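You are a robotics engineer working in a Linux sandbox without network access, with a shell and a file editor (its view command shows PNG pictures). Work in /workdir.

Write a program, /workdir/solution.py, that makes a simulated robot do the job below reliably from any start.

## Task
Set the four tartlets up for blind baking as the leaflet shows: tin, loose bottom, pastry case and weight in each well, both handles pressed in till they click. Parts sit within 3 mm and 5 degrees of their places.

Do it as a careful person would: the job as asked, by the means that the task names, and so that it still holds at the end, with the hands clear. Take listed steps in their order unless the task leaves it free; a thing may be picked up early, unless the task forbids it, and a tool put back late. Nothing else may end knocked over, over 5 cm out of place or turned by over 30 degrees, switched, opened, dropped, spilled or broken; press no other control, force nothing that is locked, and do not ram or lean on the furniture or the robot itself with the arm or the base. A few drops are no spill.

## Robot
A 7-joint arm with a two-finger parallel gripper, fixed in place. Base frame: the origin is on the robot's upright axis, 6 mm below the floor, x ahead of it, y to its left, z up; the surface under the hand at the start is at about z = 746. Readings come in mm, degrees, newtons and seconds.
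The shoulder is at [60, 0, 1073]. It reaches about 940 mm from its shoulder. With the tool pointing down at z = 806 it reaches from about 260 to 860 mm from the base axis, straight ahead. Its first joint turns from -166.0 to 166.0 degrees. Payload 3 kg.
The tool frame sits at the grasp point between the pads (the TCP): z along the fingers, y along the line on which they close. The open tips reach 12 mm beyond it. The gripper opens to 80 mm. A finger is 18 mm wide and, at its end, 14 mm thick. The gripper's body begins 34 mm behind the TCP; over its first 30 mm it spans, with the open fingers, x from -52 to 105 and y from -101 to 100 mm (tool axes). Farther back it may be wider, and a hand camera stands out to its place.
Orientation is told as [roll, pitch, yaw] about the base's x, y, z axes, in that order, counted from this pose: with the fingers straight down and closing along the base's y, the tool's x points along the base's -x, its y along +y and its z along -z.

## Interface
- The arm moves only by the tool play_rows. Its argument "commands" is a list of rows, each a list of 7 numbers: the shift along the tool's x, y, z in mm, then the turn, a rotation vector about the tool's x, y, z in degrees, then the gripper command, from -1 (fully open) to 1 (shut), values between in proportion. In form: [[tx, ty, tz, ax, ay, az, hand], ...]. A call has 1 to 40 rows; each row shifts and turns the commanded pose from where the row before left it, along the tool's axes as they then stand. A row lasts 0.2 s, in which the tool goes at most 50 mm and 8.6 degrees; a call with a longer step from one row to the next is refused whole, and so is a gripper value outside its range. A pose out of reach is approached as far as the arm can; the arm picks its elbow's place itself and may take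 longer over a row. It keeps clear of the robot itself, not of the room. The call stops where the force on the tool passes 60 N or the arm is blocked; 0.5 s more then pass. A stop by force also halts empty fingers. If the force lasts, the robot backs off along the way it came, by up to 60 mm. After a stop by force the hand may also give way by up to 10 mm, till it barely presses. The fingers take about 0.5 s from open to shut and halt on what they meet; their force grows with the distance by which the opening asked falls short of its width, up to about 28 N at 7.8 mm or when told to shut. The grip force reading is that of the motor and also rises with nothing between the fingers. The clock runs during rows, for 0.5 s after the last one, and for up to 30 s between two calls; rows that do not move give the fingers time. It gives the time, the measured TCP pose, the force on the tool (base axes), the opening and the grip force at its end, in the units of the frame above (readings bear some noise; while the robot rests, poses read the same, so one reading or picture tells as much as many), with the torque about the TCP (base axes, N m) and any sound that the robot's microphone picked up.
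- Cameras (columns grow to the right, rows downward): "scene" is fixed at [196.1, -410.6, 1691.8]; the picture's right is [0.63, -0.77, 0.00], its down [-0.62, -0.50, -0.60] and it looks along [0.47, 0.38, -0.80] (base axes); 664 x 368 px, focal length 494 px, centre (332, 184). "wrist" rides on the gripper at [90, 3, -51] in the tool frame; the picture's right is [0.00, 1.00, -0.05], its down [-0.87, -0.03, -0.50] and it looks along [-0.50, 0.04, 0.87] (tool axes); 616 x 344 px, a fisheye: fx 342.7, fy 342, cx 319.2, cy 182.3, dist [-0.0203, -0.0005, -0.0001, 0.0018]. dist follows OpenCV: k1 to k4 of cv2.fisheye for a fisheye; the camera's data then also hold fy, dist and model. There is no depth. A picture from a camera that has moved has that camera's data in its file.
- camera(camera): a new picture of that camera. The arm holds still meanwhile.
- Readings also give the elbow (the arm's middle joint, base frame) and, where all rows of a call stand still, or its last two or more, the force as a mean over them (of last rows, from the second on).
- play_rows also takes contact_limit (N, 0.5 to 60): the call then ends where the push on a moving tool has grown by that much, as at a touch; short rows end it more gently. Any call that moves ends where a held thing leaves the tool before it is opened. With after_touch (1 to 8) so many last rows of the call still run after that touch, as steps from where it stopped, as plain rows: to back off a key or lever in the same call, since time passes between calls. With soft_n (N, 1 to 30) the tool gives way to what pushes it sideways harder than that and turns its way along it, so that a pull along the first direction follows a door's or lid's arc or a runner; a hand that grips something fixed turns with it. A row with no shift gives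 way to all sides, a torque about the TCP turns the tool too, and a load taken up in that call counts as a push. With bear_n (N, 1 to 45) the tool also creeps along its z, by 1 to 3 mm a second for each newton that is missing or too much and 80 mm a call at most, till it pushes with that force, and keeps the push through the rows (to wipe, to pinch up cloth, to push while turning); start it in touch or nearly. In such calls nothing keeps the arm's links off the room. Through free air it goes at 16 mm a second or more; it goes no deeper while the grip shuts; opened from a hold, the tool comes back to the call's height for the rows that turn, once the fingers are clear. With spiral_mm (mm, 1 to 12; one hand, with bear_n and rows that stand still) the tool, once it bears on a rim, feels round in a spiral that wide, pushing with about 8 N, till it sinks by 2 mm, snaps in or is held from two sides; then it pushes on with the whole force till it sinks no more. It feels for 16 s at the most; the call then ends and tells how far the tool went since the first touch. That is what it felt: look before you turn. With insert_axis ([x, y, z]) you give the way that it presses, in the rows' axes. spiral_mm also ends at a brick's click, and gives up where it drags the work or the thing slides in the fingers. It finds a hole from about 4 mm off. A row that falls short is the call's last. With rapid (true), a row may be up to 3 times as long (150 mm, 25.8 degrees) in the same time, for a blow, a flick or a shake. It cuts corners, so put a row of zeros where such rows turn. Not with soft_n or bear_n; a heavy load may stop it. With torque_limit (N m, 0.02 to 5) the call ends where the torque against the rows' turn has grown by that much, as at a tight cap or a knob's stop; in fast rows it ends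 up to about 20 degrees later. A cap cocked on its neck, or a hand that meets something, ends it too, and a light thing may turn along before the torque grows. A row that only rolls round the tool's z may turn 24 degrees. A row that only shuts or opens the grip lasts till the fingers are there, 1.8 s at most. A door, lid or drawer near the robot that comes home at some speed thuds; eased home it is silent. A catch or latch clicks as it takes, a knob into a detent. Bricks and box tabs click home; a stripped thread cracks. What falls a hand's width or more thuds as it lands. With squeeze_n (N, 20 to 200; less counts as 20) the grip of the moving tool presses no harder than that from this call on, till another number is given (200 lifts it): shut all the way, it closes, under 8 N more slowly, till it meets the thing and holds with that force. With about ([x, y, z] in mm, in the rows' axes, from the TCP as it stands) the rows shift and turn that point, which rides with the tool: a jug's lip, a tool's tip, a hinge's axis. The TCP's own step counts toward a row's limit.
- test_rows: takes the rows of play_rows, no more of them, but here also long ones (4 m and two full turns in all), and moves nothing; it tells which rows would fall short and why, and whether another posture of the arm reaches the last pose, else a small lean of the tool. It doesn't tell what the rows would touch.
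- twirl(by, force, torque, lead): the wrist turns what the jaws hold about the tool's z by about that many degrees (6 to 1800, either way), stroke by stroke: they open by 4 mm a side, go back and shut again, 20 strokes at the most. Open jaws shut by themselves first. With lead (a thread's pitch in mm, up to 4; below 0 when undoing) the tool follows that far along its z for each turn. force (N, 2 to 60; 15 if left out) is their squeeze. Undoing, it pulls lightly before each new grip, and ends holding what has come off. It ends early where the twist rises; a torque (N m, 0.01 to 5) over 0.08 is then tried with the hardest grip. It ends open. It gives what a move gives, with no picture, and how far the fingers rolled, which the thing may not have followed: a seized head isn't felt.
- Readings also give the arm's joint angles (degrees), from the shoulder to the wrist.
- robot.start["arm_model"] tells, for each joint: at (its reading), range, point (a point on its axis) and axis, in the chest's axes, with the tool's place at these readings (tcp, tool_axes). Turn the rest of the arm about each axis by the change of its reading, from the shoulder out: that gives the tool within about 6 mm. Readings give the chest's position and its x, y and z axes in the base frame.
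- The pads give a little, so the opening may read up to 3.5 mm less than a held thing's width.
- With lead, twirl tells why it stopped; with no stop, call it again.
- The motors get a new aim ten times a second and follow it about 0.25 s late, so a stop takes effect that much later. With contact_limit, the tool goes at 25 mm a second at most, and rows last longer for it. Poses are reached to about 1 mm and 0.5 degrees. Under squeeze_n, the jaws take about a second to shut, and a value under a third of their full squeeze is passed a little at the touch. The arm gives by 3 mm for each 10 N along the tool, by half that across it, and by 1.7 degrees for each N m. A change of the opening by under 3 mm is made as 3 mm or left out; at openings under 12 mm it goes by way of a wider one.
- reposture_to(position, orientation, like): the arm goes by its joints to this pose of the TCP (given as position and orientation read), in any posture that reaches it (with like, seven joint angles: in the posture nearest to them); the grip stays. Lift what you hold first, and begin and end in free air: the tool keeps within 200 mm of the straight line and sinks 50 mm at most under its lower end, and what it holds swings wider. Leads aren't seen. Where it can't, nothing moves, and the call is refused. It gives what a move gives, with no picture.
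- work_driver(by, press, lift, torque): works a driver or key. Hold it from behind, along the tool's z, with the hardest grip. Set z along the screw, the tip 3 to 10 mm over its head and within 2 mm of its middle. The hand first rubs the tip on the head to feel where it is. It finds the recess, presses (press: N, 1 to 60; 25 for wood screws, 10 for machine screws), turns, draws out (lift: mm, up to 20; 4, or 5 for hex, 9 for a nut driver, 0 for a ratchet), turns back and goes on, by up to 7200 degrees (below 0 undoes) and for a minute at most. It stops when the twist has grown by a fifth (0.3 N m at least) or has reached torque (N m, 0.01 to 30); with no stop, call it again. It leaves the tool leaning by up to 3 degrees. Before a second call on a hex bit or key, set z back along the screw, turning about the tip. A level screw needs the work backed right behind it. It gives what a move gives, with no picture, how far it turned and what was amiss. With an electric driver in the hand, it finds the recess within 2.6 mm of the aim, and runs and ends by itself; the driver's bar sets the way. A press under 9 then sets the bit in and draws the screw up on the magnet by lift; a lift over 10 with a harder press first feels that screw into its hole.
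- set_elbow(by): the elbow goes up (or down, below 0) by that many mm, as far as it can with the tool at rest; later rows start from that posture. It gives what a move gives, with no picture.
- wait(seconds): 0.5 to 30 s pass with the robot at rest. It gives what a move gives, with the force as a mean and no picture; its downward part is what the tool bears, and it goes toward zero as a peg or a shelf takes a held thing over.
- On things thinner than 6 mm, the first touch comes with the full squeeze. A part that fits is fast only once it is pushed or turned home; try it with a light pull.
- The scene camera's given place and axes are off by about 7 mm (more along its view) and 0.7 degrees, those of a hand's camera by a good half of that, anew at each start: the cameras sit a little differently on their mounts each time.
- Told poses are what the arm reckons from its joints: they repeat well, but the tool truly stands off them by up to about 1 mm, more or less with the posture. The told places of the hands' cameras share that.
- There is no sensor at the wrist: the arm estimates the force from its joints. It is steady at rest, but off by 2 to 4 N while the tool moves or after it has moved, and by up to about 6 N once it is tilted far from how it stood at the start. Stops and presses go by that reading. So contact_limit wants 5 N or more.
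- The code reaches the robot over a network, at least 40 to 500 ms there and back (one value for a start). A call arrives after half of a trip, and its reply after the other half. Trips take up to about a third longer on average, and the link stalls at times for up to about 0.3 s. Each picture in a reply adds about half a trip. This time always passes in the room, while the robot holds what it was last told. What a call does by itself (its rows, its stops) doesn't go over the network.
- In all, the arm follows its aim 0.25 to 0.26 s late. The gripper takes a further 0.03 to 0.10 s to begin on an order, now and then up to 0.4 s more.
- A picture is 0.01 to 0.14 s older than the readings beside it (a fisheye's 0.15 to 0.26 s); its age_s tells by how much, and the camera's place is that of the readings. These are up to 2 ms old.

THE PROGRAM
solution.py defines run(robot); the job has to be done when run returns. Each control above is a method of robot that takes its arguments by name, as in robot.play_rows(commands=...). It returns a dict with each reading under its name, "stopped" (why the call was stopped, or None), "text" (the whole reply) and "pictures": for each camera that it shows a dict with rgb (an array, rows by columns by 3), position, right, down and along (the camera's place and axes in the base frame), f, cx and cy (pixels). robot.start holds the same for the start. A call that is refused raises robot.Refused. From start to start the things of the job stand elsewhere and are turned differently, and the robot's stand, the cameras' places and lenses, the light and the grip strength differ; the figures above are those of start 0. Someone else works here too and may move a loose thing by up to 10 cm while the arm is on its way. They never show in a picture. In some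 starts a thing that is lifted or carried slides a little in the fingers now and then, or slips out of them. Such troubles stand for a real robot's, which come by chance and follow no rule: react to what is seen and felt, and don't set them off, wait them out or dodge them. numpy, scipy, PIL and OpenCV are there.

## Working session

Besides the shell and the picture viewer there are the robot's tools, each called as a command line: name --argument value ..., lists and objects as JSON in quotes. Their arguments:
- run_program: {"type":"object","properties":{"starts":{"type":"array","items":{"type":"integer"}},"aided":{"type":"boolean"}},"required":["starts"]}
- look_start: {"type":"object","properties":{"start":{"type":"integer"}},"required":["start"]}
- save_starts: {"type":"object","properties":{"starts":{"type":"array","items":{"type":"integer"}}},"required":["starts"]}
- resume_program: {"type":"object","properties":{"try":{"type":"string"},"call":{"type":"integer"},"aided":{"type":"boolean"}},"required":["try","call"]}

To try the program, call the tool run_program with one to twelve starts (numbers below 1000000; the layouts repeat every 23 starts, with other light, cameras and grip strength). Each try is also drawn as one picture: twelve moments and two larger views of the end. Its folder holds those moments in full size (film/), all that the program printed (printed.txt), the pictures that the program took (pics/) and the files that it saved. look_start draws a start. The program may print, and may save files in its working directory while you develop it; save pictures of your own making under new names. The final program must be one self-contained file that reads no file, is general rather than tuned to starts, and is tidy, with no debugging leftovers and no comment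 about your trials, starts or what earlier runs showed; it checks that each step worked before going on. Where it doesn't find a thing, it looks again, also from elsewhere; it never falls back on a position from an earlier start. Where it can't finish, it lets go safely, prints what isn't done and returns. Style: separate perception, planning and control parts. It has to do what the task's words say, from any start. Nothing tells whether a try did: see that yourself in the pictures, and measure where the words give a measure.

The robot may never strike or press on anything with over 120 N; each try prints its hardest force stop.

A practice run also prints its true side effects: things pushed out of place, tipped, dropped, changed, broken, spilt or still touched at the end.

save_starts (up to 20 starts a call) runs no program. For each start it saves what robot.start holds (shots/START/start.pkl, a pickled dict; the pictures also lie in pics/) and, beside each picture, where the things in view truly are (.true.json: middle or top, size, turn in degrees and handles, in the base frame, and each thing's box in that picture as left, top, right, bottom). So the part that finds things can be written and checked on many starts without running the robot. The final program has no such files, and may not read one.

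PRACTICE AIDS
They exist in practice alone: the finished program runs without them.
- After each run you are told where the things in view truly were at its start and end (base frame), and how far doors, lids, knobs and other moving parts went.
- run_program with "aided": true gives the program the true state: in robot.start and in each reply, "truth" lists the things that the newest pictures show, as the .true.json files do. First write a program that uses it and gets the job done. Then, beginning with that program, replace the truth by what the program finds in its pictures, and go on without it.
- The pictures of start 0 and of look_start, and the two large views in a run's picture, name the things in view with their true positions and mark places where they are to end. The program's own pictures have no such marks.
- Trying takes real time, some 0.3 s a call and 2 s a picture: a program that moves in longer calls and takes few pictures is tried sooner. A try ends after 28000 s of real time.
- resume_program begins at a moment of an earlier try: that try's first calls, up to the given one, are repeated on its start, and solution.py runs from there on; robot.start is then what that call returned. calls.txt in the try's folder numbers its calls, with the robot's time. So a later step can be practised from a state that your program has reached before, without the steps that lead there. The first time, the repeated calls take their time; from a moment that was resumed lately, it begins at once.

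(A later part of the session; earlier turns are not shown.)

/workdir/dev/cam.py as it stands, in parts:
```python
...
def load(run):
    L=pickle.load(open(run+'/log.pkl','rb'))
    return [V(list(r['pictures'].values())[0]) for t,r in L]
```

```bash
cd /workdir && cat dev/shim.py dev/lg.py dev/resume.py dev/sub.py dev/ds.py dev/t11.py; ls runs; ls runs/009_start1 | head -20; du -sh runs; df -h . | tail -1
```

```text
# ---------------- DEV SHIM ----------------
import pickle, time, contextlib, traceback, sys
np.set_printoptions(precision=1, suppress=True, linewidth=200)
_S = dict(job=None, pics=[], truth=[], states=[])
def _loc(p):
    j = _S['job']; return (inverse(j.bench.tray.pose) @ p) if j and j.bench.tray else p
def _tool(p):
    p = _loc(p); l, t = lean_and_twist(p); return f"{p[:3,3]} lean {np.linalg.norm(l):.0f} tw {t:.0f}"
def _th(t):
    if t is None: return 'None'
    p = _loc(t.pose); return f"<{t.kind.name} {apply(p,t.kind.shape.middle)} tilt {angle_between(p[:3,2],Z):.1f} yaw {heading(p[:3,0]):.1f} s{t.support:.2f}>"
def _tr(t):
    if t is None: return ''
    c = [x for x in _S['truth'] if t.kind.family == ('bottom' if 'bottom' in x['name'] else x['name'].split()[-1])]
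    if not c: return ''
    x = min(c, key=lambda x: np.linalg.norm(t.middle - x['centre']))
    return f"ERR {t.middle - x['centre']} tilt {x['tilt']} dyaw {wrapped(heading(t.pose[:3,0]) - x['yaw'], t.kind.period or .01):.0f}"
def _wrap(cls, name, after=None, before=None):
    f = getattr(cls, name)
    def g(self, *a, **k):
        if before: before(self, *a, **k)
        r = f(self, *a, **k)
        if after: after(self, r, *a, **k)
        return r
    setattr(cls, name, g)
def _state(tag):
    b = _S['job'].bench
    if b.tray: _S['states'].append(dict(tag=tag, npic=len(_S['pics']), tray=(b.tray.pose, b.tray.forms), mount=b.arm.mount.copy(), clutter=b.clutter, ped=b.pedestals, parts=[(p.kind.name, p.pose, p.support) for p in b.parts], pose=b.arm.pose, camera=b.arm.camera))
def _view(self, v, reply):
    v.n = len(_S['pics']); _S['truth'] = reply.get('truth', [])
    p = dict(reply['pictures']['wrist']); p['rgb'] = cv2.imencode('.png', np.asarray(p['rgb']))[1]
    _S['pics'].append((p, v.tool, v.opening, _S['truth'])); print('    pic', v.n)
def _follow(self, r, poses, **k):
    x = self.reply; d = gap_between(self.pose, poses[-1]); h = x['text'].partition('heard')[2].split('\n')[0]
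    _S['truth'] = x.get('truth', _S['truth'])
    print(f"    t{x['t']:.0f} n{len(poses)} {_tool(self.pose)} e{d[0]:.1f}/{d[1]:.1f} F{x['wrist_force']} w{x['grip_width']} g{x['grasp_force']}", 'feel' if k else '', ('STOP ' + x['stopped'][:90]) if x['stopped'] else '', 'HEARD' + h if h else '')
_wrap(Arm, 'view', _view); _wrap(Arm, 'follow', _follow)
_wrap(Job, '__init__', lambda s, r, *a: _S.update(job=s))
def _sv(b, r):
    print('SURVEY', b.tray.pose[:3, 3], b.tray.support, b.arm.mount[:3, 3], len(b.parts), len(b.clutter), 'cpu', time.process_time())
    for p in b.parts: print('  ', _th(p))
    _state('survey')
    if SURVEY_ONLY: raise Setback('survey only')
_wrap(Bench, 'survey', _sv)
_wrap(Job, 'plan', lambda s, r, p, *a: print(f"  plan cost {r.cost:.1f} w{r.width:.1f} o{r.opening:.0f} pick {_tool(r.pick)} place {_tool(r.place)}"), lambda s, p, *a: (print('PART', _th(p)), _state('plan ' + p.kind.name)))
_wrap(Finder, 'refit', lambda s, r, t, v, o: print('  refit', [x.n for x in v], _th(t), '->', _th(r), _tr(r or t), '' if r else s.looks(t, v) * 10))
_wrap(Finder, 'in_hand', lambda s, r, t, v, *a: print('  inhand', v.n, _th(r), ((inverse(v.tool) @ r.pose @ inverse(t.pose) @ v.tool)[:3, 3], turn_vector((inverse(v.tool) @ r.pose @ inverse(t.pose) @ v.tool)[:3, :3])) if r else s.looks(t, [v]) * 10, _tr(r or t)))
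_wrap(Finder, 'find', lambda s, r, v, k, *a: print('  FIND', [x.n for x in v][:9], [x.name for x in k][:3], [_th(t) + _tr(t) for t in r] if len(r) < 6 else len(r)))
_run = run
def run(robot):
    _S['start'] = {k: v for k, v in robot.start.items() if k != 'pictures'}
    with open('out.txt', 'w') as f, contextlib.redirect_stdout(f):
        try: _run(robot)
        except Exception: print('CRASH', traceback.format_exc())
        _state('end')
    pickle.dump({k: _S[k] for k in ('pics', 'states', 'start')}, open('log.pkl', 'wb'))
    L = open('out.txt').read().splitlines()
    print(len(_S['pics']), 'pics cpu %.0f' % time.process_time(), [l[14:70] for l in L if l.startswith('Trying')][:6], [l for l in L if l][-1][:200])
from ds import *
KN={k.name:k for k in KINDS}
class Log:
    def __init__(s,run):
        d=glob.glob(f'/workdir/runs/{run}')[0]; s.L=pickle.load(open(d+'/log.pkl','rb')); s.mount=s.L['states'][-1]['mount'].copy() if s.L['states'] else np.eye(4); s.c={}
        s.states=s.L['states']; s.start=s.L['start']; s.n=len(s.L['pics'])
        if s.states: s.tray=Tray(*s.states[-1]['tray'],1)
    def v(s,i):
        if i not in s.c:
            p,tool,op,truth=s.L['pics'][i]; p=dict(p); p['rgb']=cv2.imdecode(p['rgb'],1); v=View(p,tool,op,s.mount); v.rgb=p['rgb']; v.truth=truth; v.n=i; s.c[i]=v
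        return s.c[i]
    def parts(s,st): return [Thing(KN[n],p,q) for n,p,q in st['parts']]
    def at(s,i): return [st for st in s.states if st['npic']<=i][-1]
def save(name,ims,cols):
    ims=list(ims)
    while len(ims)%cols: ims.append(np.zeros_like(ims[0]))
    cv2.imwrite('/workdir/v/'+name+'.png',np.vstack([np.hstack(ims[i:i+cols]) for i in range(0,len(ims),cols)])[...,::-1])
# resume.py RUN PIC [STATE_PIC]: writes dev/_state.py (state as of the last plan at or before picture PIC+1) and prints the call number of picture PIC
from lg import *
import base64,zlib
run,pic=sys.argv[1],int(sys.argv[2]); L=Log(run); st=L.at(pic+1)
calls=[int(l.split()[0]) for l in open(glob.glob(f'/workdir/runs/{run}')[0]+'/calls.txt') if 'camera' in l]
grey=st.get('grey'); grey=Finder(L.tray,[L.v(i) for i in range(17,23)]).grey if grey is None else grey
blob=base64.b64encode(zlib.compress(pickle.dumps((st,{k:v for k,v in L.start.items() if k!='truth'},grey)))).decode()
open('_state.py','w').write(f'''
import base64,zlib
_ST,_START,_GREY=pickle.loads(zlib.decompress(base64.b64decode("{blob}")))
class _Proxy:
    def __init__(s,r):
        s.r=r; s.start={{**_START,**r.wait(seconds=0.5)}}; s.start['pictures']=r.camera(camera='wrist')['pictures']
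    def __getattr__(s,k): return getattr(s.r,k)
def _restore(b):
    b.arm.mount[:]=_ST['mount']; b.tray=Tray(*_ST['tray'],1); b.clutter=_ST['clutter']; b.pedestals=_ST['ped']
    b.finder=Finder.__new__(Finder); b.finder.tray=b.tray; b.finder.grey=_GREY
    b.parts=[Thing([k for k in KINDS if k.name==n][0],p,q) for n,p,q in _ST['parts']]
    places=[*zip(b.tray.forms,WELLS),*(("",(0,y)) for y in HANDLE_SIDES)]
    b.slots=[Slot(k,b.tray.pose@pose_of([*pl,k.seat])) for k in KINDS for f,pl in places if f==k.form]
    if 'experiment' in globals(): experiment(_S['job'])
Bench.survey=_restore
_run2=run
def run(robot): _run2(_Proxy(robot))
''')
print('call',calls[pic-1-(len(calls)>=L.n)*0],'state',st['tag'],st['npic'])
def sub(f,a,b):
    import glob
    f=glob.glob('/workdir/src/'+f+'*.py')[0] if len(f)==1 else f
    s=open(f).read(); assert s.count(a)==1,(f,a,s.count(a)); open(f,'w').write(s.replace(a,b))
import sys,pickle,glob,time
sys.path.insert(0,'/workdir/dev')
from mont import mont
for f in sorted(glob.glob('/workdir/src/*.py')): exec(compile(open(f).read(),f,'exec'))
np.set_printoptions(precision=2,suppress=True,linewidth=200)
STARTS=[69,72,73,77,80,81,85,87,89,91]
def rpose(r): return pose_of(r['position'],Rotation.from_euler('xyz',r['orientation'],degrees=True).as_matrix()@FINGERS_DOWN)
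def loadset(s):
    L=pickle.load(open(f'/workdir/runs/007_start{s}/log.pkl','rb')); mount=np.eye(4); V={}
    for t,r in L[2:]:
        v=View(r['pictures']['wrist'],rpose(r['pose']),r['pose']['grip_width'],mount); v.rgb=np.asarray(r['pictures']['wrist']['rgb']); v.r=r
        V.setdefault(t,[]).append(v)
    truth={}
    for t,r in L:
        if t!='tray':
            for x in r['truth']: truth[(x['name'],round(x['centre'][0]/10),round(x['centre'][1]/10))]=x
    return V,mount,list(truth.values()),L
def draw(v,items,scale=2,crop=None,col=(0,255,0)):
    im=cv2.resize(v.rgb,None,fx=scale,fy=scale,interpolation=cv2.INTER_CUBIC);U=[]
    fr=cv2.resize(v.free,None,fx=scale,fy=scale,interpolation=cv2.INTER_NEAREST); im[cv2.morphologyEx(fr,cv2.MORPH_GRADIENT,np.ones((2,2)))>0]=(0,128,255)
    for sh,po in items:
        P=sh.edges(po,v.eye)[0]; u=v.project(P); U.append(u)
        for p in u[v.shows(P)]: cv2.circle(im,tuple(np.round((p+.5)*scale-.5).astype(int)),1 if scale>2 else 0,col,-1)
    if crop:
        U=np.vstack(U);c=((U.min(0)+U.max(0))/2*scale)
        im=cv2.getRectSubPix(im,(crop,crop),tuple(np.round(c)+.5))
    return im
def kind_of(name):
    fam='bottom' if 'bottom' in name else 'tin' if 'tin' in name else 'case' if 'case' in name else 'weight' if 'weight' in name else 'handle'
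    return [k for k in KINDS if k.family==fam and name.startswith(k.form)][0]
def tpose(x):
    k=kind_of(x['name']); R=turn([0,0,x['yaw']]); c=np.array(x['centre'],float)
    if not x['tilt']: c[2]=(c[2]+sum(x['foot_top_z']))/3
    return pose_of(c-R@k.shape.middle,R)
from ds import *
TR=pickle.load(open('trays.pkl','rb')); TH=pickle.load(open('things.pkl','rb')); KN={k.name:k for k in KINDS}
def d(p): l,t=lean_and_twist(p); return '(lean %.0f tw %.0f)'%(np.linalg.norm(l),t)
for s in (list(map(int,sys.argv[1:])) or STARTS):
    V,mount,truth,L=loadset(s); pose,forms,m=TR[s]; mount[:]=m; tr=Tray(pose,forms,1); M=ArmModel(L[0][1])
    parts=[Thing(KN[n],p) for n,p in TH[s][:18]]; C=find_clutter(tr,V['A']+V['B']+V['C'],parts); T0=time.time()
    ped=[tuple(apply(inverse(pose),p.middle)[:2]) for p in parts if p.kind.family=='bottom']; cur=pose@pose_of([-50,0,150],FINGERS_DOWN); print('==',s)
    for fam in ('tin','bottom','case','weight','handle'):
        slots=[(f,pose@pose_of([*w,0])) for f,w in zip(forms,WELLS)] if fam!='handle' else [('',pose@pose_of([0,y,8])) for y in HANDLE_SIDES]
        for p in sorted([p for p in parts if p.kind.family==fam],key=lambda p:p.kind.form,reverse=True):
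            t0=time.time(); P=Planner(Room(M,tr,C,ped,[q for q in parts if q is not p])); i=[f for f,g in slots].index(p.kind.form); g=shifted(slots.pop(i)[1],p.kind.seat*Z)
            goals=[(g@t,0) for t in p.kind.turns(15)]; pl=P.plan(p,goals,True,cur); tag=''
            if pl is None or pl.cost>25:
                tag='PARK(%s)'%(pl and round(pl.cost)); pl=P.plan(p,P.parking_goals(p.kind),False,cur)
            if pl is None: print('  NONE',p.kind.name,apply(inverse(pose),p.middle)); p.pose=g; continue
            t1=time.time(); c=apply(inverse(pl.pick),p.cloud); path=P.room.path(P.above(pl.pick,45),P.above(pl.place,45),pl.width,[(c.min(0),c.max(0))])
            if tag or pl.cost>3 or path is None: print('  ',p.kind.name,tag,'cost %.1f'%pl.cost,pl.opening-pl.width,apply(inverse(pose),p.middle).round(),d(pl.pick),d(pl.place),'goal tilt %.0f'%angle_between(pl.goal[:3,2],Z),'z %.1f'%(pl.place[2,3]-pose[2,3]),'path',path and '%.0f'%(max(q[2,3] for q in path)-pose[2,3]),'%.1f %.1fs'%(t1-t0,time.time()-t1))
            p.pose=g; cur=pl.place
    print('  total %.0fs'%(time.time()-T0))
003_start1
004_start1
005_start1
006_start1
007_start69
007_start72
007_start73
007_start77
007_start80
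007_start81
007_start85
007_start87
007_start89
007_start91
008_start1
009_start1
009_start94
010_start1
011_start1
012_start1
calls.txt
film
film.png
log.pkl
out.txt
pics
printed.txt
solution.py
691M	runs
/dev/vda        252G  2.2G   79G   3% /
```

View /workdir/start0/pics/000_scene.png

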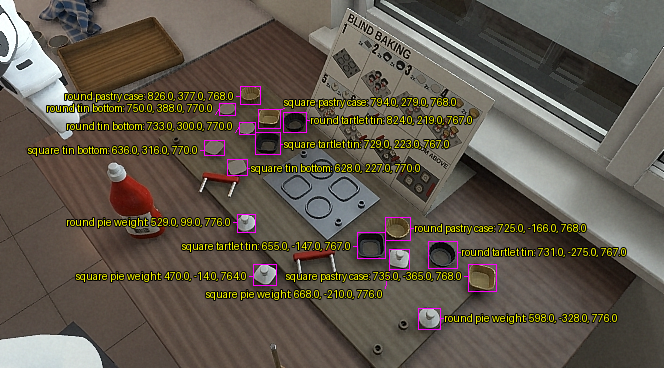

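```bash
cd /workdir && grep -n "PART\|Trying\|SURVEY" runs/009_start1/out.txt | cut -c1-150; sed -n '/PART <square case/,+40p' runs/009_start1/out.txt | head -48 | cut -c1-190
```

```text
77:SURVEY [725.   76.2 762.1] 0.6574748441311428 [ 1.  -1.2 -6.8] 18 611 cpu 16.231758324
96:PART <square tin [ -34.3 -188.     2.7] tilt 0.0 yaw 73.3 s1.18>
114:PART <square tin [ 66.8 260.1   2.7] tilt 0.0 yaw 33.7 s1.05>
132:PART <round tin [-35.5 193.3   2.7] tilt 0.0 yaw -0.2 s1.08>
150:PART <round tin [  78.2 -284.7    2.9] tilt 0.0 yaw 2.2 s0.95>
168:PART <square bottom [-112.1  168.3    6.1] tilt 0.0 yaw 10.1 s1.05>
186:PART <square bottom [-20.6 350.    6. ] tilt 0.0 yaw 36.7 s1.13>
204:PART <round bottom [-12.3 260.7   6. ] tilt 0.0 yaw 0.0 s1.13>
222:PART <round bottom [-107.5  257.7    6.1] tilt 0.0 yaw -0.0 s1.11>
240:PART <square case [  86.5 -166.4    3.4] tilt 0.0 yaw 11.2 s1.21>
258:PART <square case [  60.4 -361.7    3.6] tilt 0.0 yaw 2.6 s1.02>
276:PART <round case [ 56.1 178.4   3.6] tilt 0.0 yaw 0.4 s1.33>
295:PART <round case [ 53.6 366.4   3.4] tilt 0.0 yaw -2.1 s1.08>
312:Trying again: the round case slipped
313:PART <round case [ 52.5 365.3   3.2] tilt 0.0 yaw 0.3 s1.26>
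331:PART <square weight [-130.  -109.2   11.6] tilt 0.0 yaw 55.1 s1.02>
349:PART <square weight [  -2.6 -254.4   11.1] tilt 0.0 yaw -44.8 s1.09>
367:PART <round weight [-146.3 -249.9   11.2] tilt 0.0 yaw 0.1 s1.01>
385:PART <round weight [  -3.7 -333.3   11.4] tilt 0.0 yaw 0.3 s1.06>
404:PART <handle [-224.3 -191.6   -6.5] tilt 75.4 yaw 98.7 s1.09>
440:PART <handle [-17.7 -93.3  18.1] tilt 89.9 yaw -157.7 s0.99>
469:PART <handle [-136.4   -0.4    1. ] tilt 90.0 yaw -30.1 s0.96>
510:PART <handle [-175.5  296.8    1. ] tilt 90.0 yaw 145.9 s1.09>
539:PART <handle [-136.8   -0.1    1.1] tilt 90.0 yaw 150.1 s0.95>
PART <square case [  86.5 -166.4    3.4] tilt 0.0 yaw 11.2 s1.21>
  plan cost 4.1 w52.0 o67 pick [  86.5 -166.4   19.5] lean 0 tw 11 place [ 39.  -39.   32.5] lean 0 tw 0
    t302 n11 [  86.7 -166.6   64.8] lean 0 tw 11 e0.3/0.3 F[-2.6, 1.5, 0.6] w66.9 g0.0   
    pic 54
  refit [54] <square case [  86.5 -166.4    3.4] tilt 0.0 yaw 11.2 s1.21> -> <square case [  86.2 -166.6    3.5] tilt 0.0 yaw 11.2 s1.46> ERR [0.6 0.  0.6] tilt 0 dyaw 0 
    t304 n1 [  86.3 -166.2   45.1] lean 0 tw 11 e0.6/0.4 F[-1.3, 1.7, 1.3] w66.9 g0.1 feel  
    t306 n1 [  85.4 -166.7   19.7] lean 0 tw 11 e0.8/0.2 F[-0.7, 1.2, 0.7] w66.9 g0.0 feel  
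    t308 n1 [  85.5 -166.7   20. ] lean 0 tw 11 e0.3/0.5 F[-1.3, 1.7, 2.7] w47.6 g3.6  STOP stopped in row 1: the held thing left the tool; the commanded pose is now the measured one 
    t309 n2 [  85.4 -167.1   49.5] lean 0 tw 11 e0.6/0.1 F[-1.9, 0.7, -1.2] w47.6 g3.8   
    t311 n9 [ 39.  -38.7  67.4] lean 0 tw 0 e0.3/0.2 F[-1.6, 1.0, -1.0] w47.6 g3.1   
    pic 55
  inhand 55 <square case [ 42.5 -39.1  49.1] tilt 1.8 yaw -2.4 s1.05> (array([-2.5, -0.1,  1.8]), array([ 1. , -1.1,  2.7])) ERR [ 3.1  0.2 -0.8] tilt 0 dyaw -2
    t313 n1 [ 36.  -40.   49.9] lean 2 tw 2 e1.1/0.5 F[-1.9, 1.4, 1.0] w47.6 g3.5 feel  
    t315 n1 [ 35.9 -38.2  33. ] lean 2 tw 3 e1.0/0.3 F[-3.3, 1.1, 0.2] w47.6 g3.5 feel  
    t316 n1 [ 35.9 -38.2  33.2] lean 2 tw 3 e0.2/0.0 F[-3.2, 1.1, 0.2] w56.6 g0.1   
    t317 n2 [ 36.1 -39.4  78.8] lean 2 tw 3 e0.6/0.5 F[-0.6, 0.4, 1.0] w56.6 g0.1   
    pic 56
  refit [56] <square case [ 39.  -39.   13.9] tilt 0.0 yaw 0.0 s1.46> -> <square case [ 38.8 -38.7  13.9] tilt 0.0 yaw 1.6 s1.49> ERR [ 0.5 -0.6 -0. ] tilt 0 dyaw 1 
PART <square case [  60.4 -361.7    3.6] tilt 0.0 yaw 2.6 s1.02>
  plan cost 7.6 w52.0 o67 pick [  60.3 -360.5   19.6] lean 10 tw 93 place [-39.   40.1  33.9] lean 10 tw 90
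    t322 n17 [  61.1 -360.8   63. ] lean 10 tw 92 e1.8/0.4 F[-2.9, 1.0, -1.2] w66.6 g0.2   
    pic 57
  refit [57] <square case [  60.4 -361.7    3.6] tilt 0.0 yaw 2.6 s1.02> -> <square case [  60.1 -362.     3.6] tilt 0.0 yaw 2.6 s1.20> ERR [0.1 0.3 0.7] tilt 0 dyaw -0 
    t324 n1 [  60.2 -360.5   45.4] lean 10 tw 93 e0.9/0.3 F[-2.8, -1.3, -0.8] w66.6 g0.2 feel  
    t326 n1 [  59.8 -360.9   19.4] lean 10 tw 93 e0.4/0.3 F[-2.9, 0.4, 0.1] w66.6 g0.0 feel  
    t327 n1 [  60.2 -360.9   19.8] lean 10 tw 93 e0.6/0.0 F[-2.7, 0.3, 1.9] w47.0 g3.6  STOP stopped in row 1: the held thing left the tool; the commanded pose is now the measured one 
    t328 n2 [  60.1 -360.9   50.5] lean 10 tw 93 e0.7/0.1 F[-2.5, 0.8, -1.0] w47.0 g3.9   
    t333 n20 [-39.4  40.   67.8] lean 10 tw 90 e1.2/0.2 F[-2.9, 1.1, 0.7] w47.0 g4.4   
    pic 58
  inhand 58 <square case [-39.1  41.1  49.5] tilt 1.9 yaw -3.2 s0.91> (array([-2.4,  0.1,  1.7]), array([ 1.3, -0.6,  3.4])) ERR [ 0.1  2.6 -1.4] tilt 0 dyaw -3
    t335 n1 [-38.7  38.   51. ] lean 11 tw 93 e0.3/0.2 F[-4.4, -0.6, 1.3] w47.0 g4.5 feel  
    t336 n1 [-39.1  38.   34. ] lean 11 tw 94 e0.8/0.3 F[-3.2, -0.4, 1.2] w47.0 g3.8 feel  
    t338 n1 [-39.   37.9  34.2] lean 11 tw 94 e0.2/0.0 F[-3.2, -0.3, 1.3] w57.1 g0.0   
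    t339 n2 [-37.6  38.2  79.4] lean 11 tw 94 e0.3/0.0 F[-3.4, 0.9, 0.3] w57.1 g0.0   
    pic 59
  refit [59] <square case [-39.   39.   13.9] tilt 0.0 yaw 0.0 s1.20> -> <square case [-39.1  37.   14.2] tilt 0.0 yaw 2.9 s1.27> ERR [ 0.5 -0.6  0.3] tilt 0 dyaw -0 
PART <round case [ 56.1 178.4   3.6] tilt 0.0 yaw 0.4 s1.33>
  plan cost 2.4 w51.9 o67 pick [ 56.1 178.4  19.7] lean 0 tw 30 place [39. 39. 34.] lean 0 tw 30
    t343 n13 [ 57.  178.4  65. ] lean 0 tw 30 e1.0/0.4 F[-1.0, 1.8, 0.7] w67.2 g0.1   
    pic 60
  refit [60] <round case [ 56.1 178.4   3.6] tilt 0.0 yaw 0.4 s1.33> -> <round case [ 55.5 178.6   3.7] tilt 0.0 yaw 0.2 s1.32> ERR [-0.   0.3  0.8] tilt 0 dyaw 0 
```

```bash
cd /workdir && cat dev/x1.py dev/x2.py; cat runs/012_start1/out.txt | cut -c1-170 | head -70
```

```text
def experiment(job):
    arm,b=job.arm,job.bench; T=b.tray.pose; arm.opening=0.0
    k=KINDS[-1]; goal=T@pose_of([0,-100,k.seat],turn(180*Z))
    g=min((g for g in grips_for(k,True) if g.cost==0),key=lambda g:gap_between(shifted(goal@g.pose,35*Z),arm.pose)[0]); held=inverse(g.pose)
    def look(): return b.finder.in_hand(Thing(k,arm.pose@held),arm.look())
    def probe(dx,dy,yaw=0):
        piv=T@pose_of([35,-100,0]); tool=piv@pose_of([dx,dy,0],turn(yaw*Z))@inverse(piv)@goal@g.pose
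        arm.move(shifted(tool,16*Z)); arm.settle(shifted(tool,15*Z),0.6)
        ok=arm.follow(poses_between(arm.pose,shifted(tool,7*Z),1.0,8),contact_limit=5)
        h=inverse(T)@arm.pose@held
        print('PROBE',dx,dy,yaw,ok,'near',apply(h,[-35,0,0])-[35,-100,0],'far',apply(h,[35,0,0])-[-35,-100,0],arm.reply['wrist_force'],arm.reply['torque'],arm.width)
        arm.move(shifted(arm.pose,(tool[2,3]+16-arm.pose[2,3])*Z)); look()
    look()
    for a in [(0,-3.3),(0,-4.2),(0,-5),(1,-4),(-1,-4),(0,-6),(2,-4),(-2,-4),(0,-7),(0,-2.5),(3,-4),(-3,-4),(0,-8),(0,-4,2),(0,-4,-2)]: probe(*a)
    raise Setback('end of experiment')
def experiment(job):
    arm,b=job.arm,job.bench; T=b.tray.pose; arm.opening=0.0
    k=KINDS[-1]; goal=T@pose_of([0,-100,k.seat],turn(180*Z))
    g=min((g for g in grips_for(k,True) if g.cost==0),key=lambda g:gap_between(shifted(goal@g.pose,35*Z),arm.pose)[0]); held=pose_of([0,0,2.6])@inverse(g.pose)
    part=min((p for p in b.parts if p.kind is k),key=lambda p:abs(p.middle[1]-76)); flat=part.pose; part.pose=arm.pose@held
    b.travel(shifted(flat@inverse(held),25*Z),part); arm.feel(shifted(flat@inverse(held),.5*Z)); arm.set_opening(20); arm.move(shifted(arm.pose,45*Z)); part.pose=flat
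    part.pose=b.finder.fit(part,[arm.look()],b.finder.spread(flat,True),(4,2,1.5)).pose
    pick=part.pose@g.pose; arm.move(shifted(pick,5*Z)); arm.follow(poses_between(arm.pose,shifted(pick,-3*Z),1,8),contact_limit=6); arm.set_opening(0)
    held=inverse(arm.pose)@part.pose; print('PROBE held vs nominal',(held@g.pose)[:3,3]); held=shifted(held,(inverse(g.pose)[1,3]-held[1,3])*Y)
    arm.move(shifted(arm.pose,35*Z)); part.pose=arm.pose@held; b.travel(shifted(goal@inverse(held),20*Z),part)
    def look(): return b.finder.in_hand(Thing(k,arm.pose@held),arm.look())
    def probe(mode,dx,dy,yaw=0):
        piv=T@pose_of([35,-100,0]); tool=piv@pose_of([dx,dy,0],turn(yaw*Z))@inverse(piv)@goal@inverse(held)
        arm.settle(shifted(tool,14*Z),0.7)
        if mode=='push': ok=arm.follow(poses_between(arm.pose,shifted(tool,1*Z),2,8),contact_limit=16)
        else: ok=arm.follow([arm.pose]*3,bear_n=9,spiral_mm=5,insert_axis=(-arm.pose[2,:3]).tolist()); print('PROBE',arm.reply['text'][:330].replace('\n',' '))
        h=inverse(T)@arm.pose@held
        print('PROBE',mode,dx,dy,yaw,ok,'near',apply(h,[-35,0,0])-[35,-100,0],'far',apply(h,[35,0,0])-[-35,-100,0],arm.reply['wrist_force'],arm.reply['torque'],arm.width,arm.reply['t'])
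        arm.move(shifted(arm.pose,(tool[2,3]+22-arm.pose[2,3])*Z)); look()
    look()
    for a in [('push',0,0),('spiral',0,0),('push',0,1.5),('spiral',1.5,-1.5),('spiral',-3,0),('spiral',0,3.5),('spiral',0,0,1.5),('push',0,0)]: probe(*a)
    raise Setback('end of experiment')
    pic 0
    t654 n30 [-168.3   14.4   35.3] lean 25 tw 60 e0.1/0.4 F[1.2, 1.1, 1.4] w6.2 g57.0   
    t656 n1 [-168.5   14.8   11.3] lean 25 tw 60 e0.8/0.2 F[0.2, 2.6, 0.7] w6.2 g57.1 feel  
    t657 n1 [-168.5   14.8   11.3] lean 25 tw 60 e0.0/0.0 F[0.3, 2.6, 1.0] w20.2 g0.1   
    t658 n2 [-168.8   14.7   56.1] lean 25 tw 60 e0.4/0.1 F[0.5, 2.6, 0.2] w20.2 g0.0   
    pic 1
    t660 n2 [-167.    16.1   12. ] lean 25 tw 60 e0.6/0.2 F[1.0, 1.5, 0.7] w20.2 g0.1   
    t662 n8 [-166.9   16.2    7.8] lean 25 tw 60 e3.4/0.2 F[0.6, 2.7, 0.6] w20.2 g0.1 feel STOP stopped in row 8: the force on the tool changed by as much as was asked; t
    t663 n1 [-167.    16.2    7.9] lean 25 tw 60 e0.1/0.0 F[0.7, 3.0, 0.8] w6.4 g57.3   
PROBE held vs nominal [0.3 0.3 0.4]
    t664 n1 [-167.2   16.1   42.9] lean 25 tw 60 e0.2/0.2 F[0.5, 1.2, 0.5] w6.4 g57.0   
    t671 n31 [  35.2 -107.9   50.2] lean 65 tw -90 e0.8/0.2 F[0.8, 2.6, 1.3] w6.4 g56.7   
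    pic 2
  inhand 2 <handle [  0.7 -98.5  46.2] tilt 1.2 yaw 176.4 s1.39> (array([-1.1, -0.1,  0.6]), array([-3.7, -0.4,  0.8])) ERR [ 0.6 -0.9 -1.7] tilt 2 dyaw 89
    t673 n1 [  34.7 -106.6   45.4] lean 65 tw -91 e1.1/0.6 F[1.1, 3.6, 0.6] w6.4 g56.7 feel  
    t674 n1 [  35.  -108.    43.8] lean 65 tw -90 e1.1/0.3 F[1.0, 3.9, 1.4] w6.4 g57.1 feel  
    t675 n1 [  35.5 -106.9   44.8] lean 65 tw -90 e0.7/0.3 F[1.6, 3.2, 1.6] w6.4 g57.2 feel  
    t677 n7 [  35.8 -108.2   38.8] lean 65 tw -91 e7.3/1.7 F[4.8, 4.2, 16.8] w6.7 g56.9 feel  
PROBE push 0 0 0 True near [ 0.  -0.6  8.8] far [ 0.  -0.6 10.7] [4.8, 4.2, 16.8] [0.03, 1.35, 0.47] 6.7 676.8
    t678 n1 [  33.6 -107.2   45.5] lean 65 tw -90 e7.4/1.5 F[0.8, 3.6, 1.0] w6.4 g57.1   
    pic 3
  inhand 3 <handle [ -0.9 -97.5  41.6] tilt 1.0 yaw 176.4 s1.39> (array([-1. , -0.2,  0.7]), array([-3.8, -0.1,  0.6])) ERR [ 0.9 -0.1 -1.3] tilt 1 dyaw 89
    t679 n1 [  34.9 -107.8   44.2] lean 65 tw -90 e0.6/0.3 F[0.2, 3.0, 1.6] w6.4 g56.8 feel  
    t690 n3 [  33.9 -110.8   29.3] lean 65 tw -91 e15.2/2.5 F[1.6, -0.4, 1.9] w6.4 g57.2 feel STOP stopped in row 3: it sank and bears again, or is held from two sides; t
PROBE t: 690.3 position: [766.5, -31.9, 791.4] orientation: [-5.7, 64.9, -90.4] wrist_force: [1.6, -0.4, 1.9] mean force: [1.28, 1.78, 9.45] torque: [-0.06, 0.19, 0.38] g
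PROBE spiral 0 0 0 False near [-2.5 -3.4 -0.7] far [-2.4 -4.4  2.5] [1.6, -0.4, 1.9] [-0.06, 0.19, 0.38] 6.4 690.3
    t691 n1 [  33.1 -110.1   52. ] lean 65 tw -91 e1.1/0.1 F[1.5, 0.7, 1.6] w6.4 g57.1   
    pic 4
  inhand 4 <handle [  -1.7 -100.8   49.9] tilt 2.7 yaw 178.0 s1.41> (array([-0.9, -0.1,  1.2]), array([-2.9,  1.9,  0.3])) ERR [ 0.3 -0.5 -2. ] tilt 3 dyaw -90
    t693 n1 [  35.9 -106.3   45.3] lean 65 tw -90 e1.3/0.2 F[1.2, 3.1, 1.3] w6.2 g57.1 feel  
    t694 n1 [  34.7 -105.4   44.3] lean 65 tw -90 e0.5/0.2 F[1.6, 3.4, 0.8] w6.2 g56.5 feel  
    t696 n7 [  35.  -106.    41.4] lean 65 tw -90 e9.8/0.3 F[1.6, 3.7, 2.3] w6.2 g57.0 feel STOP stopped in row 7: the force on the tool changed by as much as was asked; 
PROBE push 0 1.5 0 False near [ 0.   1.4 11.4] far [ 0.   1.2 11.4] [1.6, 3.7, 2.3] [-0.06, 0.55, 0.5] 6.2 696.1
    t697 n1 [  34.5 -105.4   52.2] lean 65 tw -90 e0.9/0.5 F[1.5, 2.5, 0.6] w6.2 g57.0   
    pic 5
  inhand 5 <handle [  0.1 -95.1  48.4] tilt 2.0 yaw 175.9 s1.40> (array([-1. , -0.1,  1.1]), array([-3.8,  1.7,  0.8])) ERR [ 0.7 -0.6 -1.5] tilt 1 dyaw 90
    t699 n1 [  36.5 -108.8   44. ] lean 65 tw -90 e0.6/0.2 F[2.6, 3.6, 1.6] w6.2 g57.0 feel  
    t705 n3 [  34.  -111.6   29. ] lean 65 tw -90 e15.4/3.0 F[1.4, 0.7, 2.6] w6.4 g57.1 feel STOP stopped in row 3: it sank and bears again, or is held from two sides; th
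PROBE t: 705.4 position: [766.7, -32.7, 791.1] orientation: [-5.7, 65.3, -89.7] wrist_force: [1.4, 0.7, 2.6] mean force: [1.73, 3.27, 9.06] torque: [0.15, 0.31, 0.23] gri
PROBE spiral 1.5 -1.5 0 False near [-2.4 -4.  -1. ] far [-2.3 -5.9  2.2] [1.4, 0.7, 2.6] [0.15, 0.31, 0.23] 6.4 705.4
    t706 n1 [  33.6 -111.9   52. ] lean 65 tw -90 e0.8/0.1 F[1.3, 1.8, 1.6] w6.2 g57.1   
    pic 6
  inhand 6 <handle [  -1.4 -103.    50.1] tilt 3.0 yaw 179.1 s1.40> (array([-0.5, -0.1,  1.3]), array([-2.6,  2.2, -0.3])) ERR [-0.2 -0.6 -1.8] tilt 4 dyaw -90
    t708 n1 [  32.6 -107.4   44.8] lean 65 tw -90 e0.7/0.3 F[0.5, 1.3, 1.2] w6.4 g56.8 feel  
    t709 n1 [  31.6 -106.8   44.9] lean 65 tw -90 e0.7/0.3 F[1.1, 1.1, 0.5] w6.2 g57.0 feel  
    t718 n3 [  35.4 -112.9   32.4] lean 67 tw -94 e14.4/6.8 F[1.3, 3.4, 4.6] w6.2 g56.9 feel STOP stopped in row 3: it sank and bears again, or is held from two sides; th
PROBE t: 718.0 position: [768.2, -33.9, 794.5] orientation: [-15.1, 66.0, -100.0] wrist_force: [1.3, 3.4, 4.6] mean force: [1.37, 1.95, 9.57] torque: [-0.22, 0.53, 0.45] 
PROBE spiral -3 0 0 False near [-2.7 -4.6  2.8] far [-2.3 -4.4 10.4] [1.3, 3.4, 4.6] [-0.22, 0.53, 0.45] 6.2 718.0
    t719 n1 [  35.4 -112.6   52.2] lean 67 tw -94 e0.5/0.1 F[2.4, 1.8, 1.2] w6.2 g57.1   
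    pic 7
  inhand 7 <handle [   0.8 -102.    53.2] tilt 7.1 yaw 176.0 s1.41> (array([-0.8, -0.1,  1.2]), array([-3.7,  2.1,  1.3])) ERR [-0.1 -0.4 -1.7] tilt 8 dyaw -90
    t721 n1 [  35.7 -104.8   45.3] lean 65 tw -90 e1.5/0.3 F[1.9, 1.3, 2.0] w6.2 g56.8 feel  
    t722 n1 [  34.  -102.5   43.9] lean 65 tw -90 e1.7/0.2 F[0.9, 1.7, 2.3] w6.2 g56.8 feel  
    t723 n1 [  34.7 -104.4   44.8] lean 65 tw -90 e0.7/0.3 F[1.2, 1.8, 1.5] w6.2 g57.2 feel  
    t728 n3 [ 34.5 -99.9  29.3] lean 65 tw -90 e16.1/0.8 F[1.4, 3.0, 3.9] w6.2 g56.9 feel STOP stopped in row 3: it sank and bears again, or is held from two sides; the c
PROBE t: 728.1 position: [766.4, -21.0, 791.4] orientation: [0.3, 65.3, -85.4] wrist_force: [1.4, 3.0, 3.9] mean force: [0.41, 2.11, 8.36] torque: [-0.15, 0.5, 0.3] grip_
PROBE spiral 0 3.5 0 False near [-0.5  7.7 -0.7] far [-0.5  7.2 -0.6] [1.4, 3.0, 3.9] [-0.15, 0.5, 0.3] 6.2 728.1
    t729 n1 [ 34.4 -99.7  52.3] lean 65 tw -90 e0.4/0.1 F[1.5, 0.8, 1.6] w6.4 g57.1   
    pic 8
  inhand 8 <handle [ -0.2 -89.3  49.2] tilt 1.9 yaw 176.5 s1.39> (array([-0.7, -0.1,  1.3]), array([-3.7,  1.4,  1.3])) ERR [ 0.1 -0.9 -1.7] tilt 2 dyaw 90
    t731 n1 [  35.6 -107.5   44.8] lean 65 tw -89 e0.6/0.2 F[0.8, 0.9, 3.1] w6.4 g56.8 feel  
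    t738 n3 [  33.8 -112.4   29.5] lean 65 tw -89 e16.2/3.0 F[1.5, 3.0, 1.4] w6.4 g57.0 feel STOP stopped in row 3: it sank and bears again, or is held from two sides; th
PROBE t: 738.3 position: [766.5, -33.5, 791.6] orientation: [-6.2, 65.3, -88.9] wrist_force: [1.5, 3.0, 1.4] mean force: [1.79, 1.55, 8.38] torque: [-0.05, 0.22, 0.43] gr
PROBE spiral 0 0 1.5 False near [-3.  -4.8 -0.4] far [-2.8 -8.2  2.9] [1.5, 3.0, 1.4] [-0.05, 0.22, 0.43] 6.4 738.3
    t739 n1 [  34.  -112.7   52.3] lean 65 tw -89 e0.5/0.0 F[2.2, 2.7, 2.0] w6.4 g56.3   
    pic 9
  inhand 9 <handle [  -1.  -103.5   50.7] tilt 3.6 yaw 178.9 s1.38> (array([-0.5, -0.2,  1.5]), array([-3.9,  2.6,  0.7])) ERR [ 0.2 -0.1 -1.2] tilt 4 dyaw 90
    t741 n1 [  35.1 -107.    44.7] lean 65 tw -90 e0.4/0.2 F[3.0, 0.3, 1.3] w6.4 g56.8 feel  
    t743 n7 [  35.2 -107.3   41.3] lean 65 tw -90 e9.7/0.4 F[2.8, 0.2, 2.9] w6.4 g56.7 feel STOP stopped in row 7: the force on the tool changed by as much as was asked; 
PROBE push 0 0 0 False near [ 0.2  0.2 11.3] far [ 0.2  0.1 11.4] [2.8, 0.2, 2.9] [0.06, 0.45, 0.53] 6.4 743.2
```

```bash
cd /workdir && grep -h "inhand" runs/009_start1/out.txt runs/009_start94/out.txt | sed -e 's/array//g' -e 's/\[[^]]*\] tilt [0-9.]* yaw [-0-9.]*//' | cut -c1-140 | head -42; python3 - <<'E'
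import json,glob,collections
S=collections.defaultdict(set)
for f in glob.glob('/workdir/shots/*/pics/*scene*.true.json'):
    d=json.load(open(f))
    for x in (d if isinstance(d,list) else d.get('things',[])):
        if not x.get('tilt'): S[x['name']].add(tuple(x['size']))
for k,v in S.items(): print(k,sorted(v)[:5],len(v))
E
```

```text
  inhand 31 <square tin  s1.36> (([ 0.1,  0.1, -0.2]), ([-0. ,  0. ,  0.1])) ERR [0.1 0.4 1.1] tilt 0 dyaw -1
  inhand 34 <square tin  s1.26> (([ 0.2, -0.4,  0. ]), ([0.4, 0.8, 0.8])) ERR [ 0.5 -0.6  1.3] tilt 1 dyaw -0
  inhand 37 <round tin  s1.43> (([ 0.4, -0.1,  0. ]), ([0.1, 0.2, 0.4])) ERR [-0.1 -0.1  1. ] tilt 0 dyaw -0
  inhand 40 <round tin  s1.37> (([0.3, 0.2, 0.3]), ([-0.2, -0.1,  0.3])) ERR [ 0.1 -0.1  0.8] tilt 0 dyaw -0
  inhand 43 <square bottom  s1.01> (([0.3, 0.1, 0.3]), ([-0.2, -0.8, -0.1])) ERR [ 0.7  0.2 -0.3] tilt 0 dyaw 0
  inhand 46 <square bottom  s0.81> (([-0.2,  0. , -0.2]), ([-0. , -0.3, -0.3])) ERR [ 1.2 -0.4 -0. ] tilt 1 dyaw -0
  inhand 49 <round bottom  s0.91> (([-0.2,  0.1,  0.2]), ([-0.5, -0.1, -0.3])) ERR [ 0.4 -0.6  0.9] tilt 0 dyaw -0
  inhand 52 <round bottom  s0.96> (([-0. ,  0.1,  0.1]), ([-0.1, -0.5, -0.2])) ERR [ 0.4 -0.6  0.3] tilt 0 dyaw 0
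  inhand 55 <square case  s1.05> (([-2.5, -0.1,  1.8]), ([ 1. , -1.1,  2.7])) ERR [ 3.1  0.2 -0.8] tilt 0 dyaw -2
  inhand 58 <square case  s0.91> (([-2.4,  0.1,  1.7]), ([ 1.3, -0.6,  3.4])) ERR [ 0.1  2.6 -1.4] tilt 0 dyaw -3
  inhand 61 <round case  s1.10> (([-2.3,  0.1,  2.1]), ([-0.2, -1.7, -0.1])) ERR [ 2.2  1.3 -1.7] tilt 0 dyaw 0
  inhand 68 <round case  s0.87> (([ 0.4,  0.1, -0.6]), ([ 0.3, -0.3,  4.5])) ERR [-0.2  0.   0.9] tilt 0 dyaw -0
  inhand 71 <square weight  s0.80> (([ 1., -0., -1.]), ([ 0. , -2. ,  1.1])) ERR [0.2 0.4 1.7] tilt 0 dyaw -1
  inhand 74 <square weight  s0.89> (([ 0.8, -0.1,  0.3]), ([ 0.1, -1.9, -0.6])) ERR [-0.3  0.2  0.5] tilt 1 dyaw 1
  inhand 77 <round weight  s0.78> (([ 0.3, -0. , -0.1]), ([-0.2, -1.6,  0. ])) ERR [-0.1 -0.2  0.3] tilt 1 dyaw 0
  inhand 80 <round weight  s0.80> (([-0.4,  0.1, -0.3]), ([-0.5, -1.9,  0.1])) ERR [-0.3 -0.3  1. ] tilt 0 dyaw -0
  inhand 84 <handle  s1.30> (([-0.7,  0.3, -0.2]), ([ 3.1, -3.4, -1.1])) 
  inhand 94 <handle  s1.12> (([ 1.2, -0.2,  0.3]), ([-4.6,  2. , -2. ])) 
  inhand 101 <handle  s1.38> (([ 0.5, -0.2,  0.3]), ([-1.2,  1.8, -1.2])) 
  inhand 108 <handle  s0.91> (([ 0.6,  0.1, -0.1]), ([0.9, 1. , 0.5])) 
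  inhand 115 <handle  s1.41> (([-0.5, -0.1,  0.5]), ([-1.3, -1. , -0.9])) 
  inhand 31 <square tin  s1.52> (([ 0.7, -0.1, -0.3]), ([ 0.4, -0.1,  0.2])) ERR [-0.6 -0.4  0.8] tilt 0 dyaw 0
  inhand 34 <square tin  s1.38> (([ 0.6, -0.1,  0. ]), ([-0.2,  0.6,  0.1])) ERR [-0.4  0.4  0.9] tilt 1 dyaw -0
  inhand 40 <square tin  s1.38> (([ 1.2, -0. , -0.1]), ([0.2, 0.1, 0.3])) ERR [-0.4  0.4  0.4] tilt 1 dyaw -0
  inhand 43 <round tin  s1.32> (([ 0.1, -0.1,  0.3]), ([ 0.1, -0.2,  0.3])) ERR [-0.7  0.1  0.8] tilt 1 dyaw 0
  inhand 46 <round tin  s1.42> (([ 0.1, -0.1, -0.4]), ([-0.2, -0.1,  0.1])) ERR [-0.9 -0.2  0.8] tilt 0 dyaw 0
  inhand 49 <square bottom  s1.00> (([-0.1,  0. ,  0.1]), ([-0.3,  0.2,  0.4])) ERR [-0.5 -0.2  0.5] tilt 0 dyaw -0
  inhand 52 <square bottom  s1.02> (([-0.3, -0.1,  0. ]), ([ 0.1, -0. ,  0.5])) ERR [0.  0.8 0.6] tilt 0 dyaw -0
  inhand 55 <round bottom  s0.83> (([-0.1, -0. ,  0.1]), ([ 0. , -0.3, -0.1])) ERR [-0.2  0.3  0.2] tilt 0 dyaw 0
  inhand 58 <round bottom  s0.95> (([-0.3,  0. , -0.1]), ([ 0.1, -0.4,  0.3])) ERR [-0.5  0.6  0.4] tilt 1 dyaw -0
  inhand 61 <square case  s1.16> (([-3.2,  0. ,  3.5]), ([ 0.1, -2.7,  0.7])) ERR [ 3.2  0.7 -2.4] tilt 0 dyaw -1
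  inhand 64 <square case  s1.07> (([-2.3, -0.1,  2.7]), ([-1. , -1.5, -2.4])) ERR [ 0.1  2.4 -1.5] tilt 0 dyaw 3
  inhand 74 <round case  s1.15> (([-1.9,  0. ,  1.3]), ([ 0.2, -0.6, -0.6])) ERR [ 1.  -0.7 -0.3] tilt 0 dyaw -0
  inhand 77 <round case  s0.92> (([ 0.4, -0.1,  0.2]), ([ 0.8,  7.2, -1.3])) ERR [-0.3  2.3  1.9] tilt 0 dyaw 0
  inhand 80 <square weight  s0.86> (([ 0.6, -0.1, -0. ]), ([ 0.7, -2.9,  0.1])) ERR [-0.   0.4  0.9] tilt 1 dyaw -0
  inhand 83 <square weight  s0.88> (([-0.2, -0. , -0. ]), ([ 0.3, -0. , -0.3])) ERR [-0.9  0.2  0.6] tilt 0 dyaw 1
  inhand 86 <round weight  s0.90> (([ 0.4, -0. ,  0.2]), ([0.9, 0.1, 0.1])) ERR [-0.3  0.1  0.9] tilt 0 dyaw -0
  inhand 89 <round weight  s0.79> (([ 0.9, -0.1, -0.8]), ([ 0.9, -1.1, -0. ])) ERR [-0.4  0.6  1.1] tilt 0 dyaw 0
  inhand 95 <handle  s1.17> (([-0.1,  0.5, -0.5]), ([0.5, 5. , 0.5])) 
  inhand 104 <handle  s1.10> (([ 0.3, -0.3, -1.1]), ([-1.3,  1.9, -0.6])) 
  inhand 115 <handle  s1.10> (([ 0.9, -0.5, -1.3]), ([-3.5,  3. , -1.3])) 
  inhand 126 <handle  s0.99> (([ 0.6, -0.5,  0. ]), ([-2.5,  2.1, -1. ])) 
round tartlet tin [(58.0, 58.0, 19.0)] 1
round tin bottom [(41.0, 41.0, 2.0)] 1
round pastry case [(53.0, 53.0, 20.0)] 1
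round pie weight [(40.0, 40.0, 36.0)] 1
square tartlet tin [(58.0, 58.0, 19.0)] 1
square tin bottom [(41.0, 41.0, 2.0)] 1
square pastry case [(53.0, 53.0, 20.0)] 1
square pie weight [(40.0, 40.0, 36.0)] 1
```

```bash
cd /workdir && sed -n '469,510p' runs/009_start1/out.txt | cut -c1-175
```

```text
PART <handle [-136.4   -0.4    1. ] tilt 90.0 yaw -30.1 s0.96>
  plan cost 12.9 w5.9 o21 pick [-167.7   15.2   10.7] lean 25 tw 60 place [  35.  -106.8   31.7] lean 65 tw -90
    t628 n9 [-88.8  21.6  94.9] lean 32 tw 20 e0.3/0.3 F[-3.4, 0.9, -0.9] w21.3 g0.1   
    pic 99
    t632 n13 [-167.8   15.9   55.2] lean 25 tw 60 e0.8/0.2 F[0.5, 1.1, 0.7] w21.3 g0.1   
    pic 100
  refit [99, 100] <handle [-136.4   -0.4    1. ] tilt 90.0 yaw -30.1 s0.96> -> <handle [-136.2   -0.     0.8] tilt 90.0 yaw -29.9 s1.03>  
    t634 n1 [-167.1   15.    35.6] lean 25 tw 60 e0.8/0.4 F[-0.1, 0.8, 1.0] w21.3 g0.0 feel  
    t636 n1 [-168.4   16.    10.5] lean 25 tw 60 e0.9/0.3 F[-0.2, 3.4, 0.4] w21.3 g0.1 feel  
    t637 n1 [-168.4   15.8   10.5] lean 25 tw 60 e0.2/0.0 F[0.1, 3.6, 0.3] w6.4 g56.7   
    t638 n2 [-168.1   15.6   40.6] lean 25 tw 60 e0.5/0.1 F[-0.5, 2.0, -0.3] w6.4 g57.1   
    t645 n30 [  35.3 -107.    67. ] lean 65 tw -90 e0.5/0.3 F[0.9, 1.8, 1.5] w6.4 g57.1   
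    pic 101
  inhand 101 <handle [  0.2 -96.3  64. ] tilt 2.8 yaw 179.1 s1.38> (array([ 0.5, -0.2,  0.3]), array([-1.2,  1.8, -1.2])) 
    t647 n1 [  35.  -109.3   47.4] lean 63 tw -90 e0.9/0.2 F[1.4, 0.9, 0.9] w6.2 g57.3 feel  
    t648 n1 [  35.3 -110.9   47.4] lean 63 tw -90 e0.7/0.2 F[1.2, 1.4, 0.9] w6.2 g56.9 feel  
    t649 n1 [  35.6 -110.    47.9] lean 63 tw -90 e0.5/0.5 F[1.2, 0.9, 0.4] w6.2 g57.1 feel  
    t650 n1 [  35.1 -109.9   31.1] lean 63 tw -90 e0.6/0.2 F[1.0, 1.5, 1.4] w6.2 g57.3 feel  
    t652 n1 [  35.1 -109.9   31.2] lean 63 tw -90 e0.1/0.0 F[1.0, 1.6, 1.8] w15.4 g0.1   
    t653 n1 [  35.8 -136.8   44.5] lean 63 tw -90 e0.2/0.0 F[0.8, 1.0, 1.7] w15.4 g0.1   
    t654 n2 [  37.1 -137.3   89.6] lean 63 tw -91 e0.6/0.1 F[2.4, 1.6, 2.1] w15.4 g0.1   
    pic 102
  refit [102] <handle [   0.  -100.    28.5] tilt 0.0 yaw -180.0 s1.03> -> <handle [ -1.2 -99.8  25. ] tilt 3.2 yaw -179.3 s1.27>  
    t657 n7 [  -2.6 -184.4   86.8] lean 57 tw -87 e0.2/0.1 F[1.5, 2.0, 1.5] w15.4 g0.1   
    pic 103
    t661 n13 [  -3.9 -129.6  128.9] lean 21 tw -34 e1.0/0.2 F[0.2, 3.8, 0.0] w15.4 g0.1   
    pic 104
    t664 n9 [ 27.2 -94.3 125.4] lean 15 tw -52 e0.8/0.2 F[-2.4, 2.9, -1.1] w15.4 g0.0   
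    pic 105
  refit [103, 104, 105] <handle [ -1.2 -99.8  25. ] tilt 3.2 yaw -179.3 s1.27> -> <handle [ -0.1 -99.8  28. ] tilt 2.1 yaw 179.9 s1.11>  
    t668 n12 [   0.7 -101.1  103.2] lean 0 tw 0 e0.6/0.2 F[-0.8, -0.9, 0.7] w0.0 g40.2   
    t670 n1 [   0.3 -102.1   76.3] lean 0 tw -0 e0.9/0.3 F[-1.1, 0.3, 1.4] w0.0 g39.5 feel  
    t671 n1 [   0.4 -101.1   69.1] lean 0 tw -0 e5.1/0.2 F[-2.3, 0.4, 1.0] w0.0 g40.4 feel STOP stopped in row 1: the force on the tool changed by as much as was asked; the co
    t672 n1 [   0.6 -101.2   69.1] lean 0 tw -0 e2.0/0.1 F[-2.7, 0.5, 3.9] w0.0 g40.2   
    t673 n1 [   0.8 -101.2   69.1] lean 0 tw -0 e2.0/0.0 F[-4.3, 0.5, 7.4] w0.0 g40.2   
    t674 n1 [   0.6 -101.4   69. ] lean 0 tw -0 e1.9/0.0 F[-5.8, 0.9, 10.6] w0.0 g40.4   
    t675 n1 [   0.8 -101.1   69. ] lean 0 tw -0 e2.0/0.0 F[-5.7, 0.5, 14.3] w0.0 g40.3   
    t676 n1 [   0.9 -101.4   68.9] lean 0 tw -0 e1.9/0.1 F[-6.0, 1.2, 17.9] w0.0 g40.3   
    t677 n1 [   1.2 -101.3   68.9] lean 0 tw -0 e2.0/0.1 F[-8.5, 0.3, 21.6] w0.0 g40.1   
    t678 n1 [   0.5 -101.1   67.8] lean 0 tw -0 e1.1/0.0 F[-12.5, 1.4, 24.8] w0.0 g40.0   HEARD: snap
    t679 n2 [   0.5 -101.4  125.5] lean 0 tw 0 e12.3/0.4 F[-1.6, 1.6, 0.7] w0.0 g39.8   
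PART <handle [-175.5  296.8    1. ] tilt 90.0 yaw 145.9 s1.09>
```

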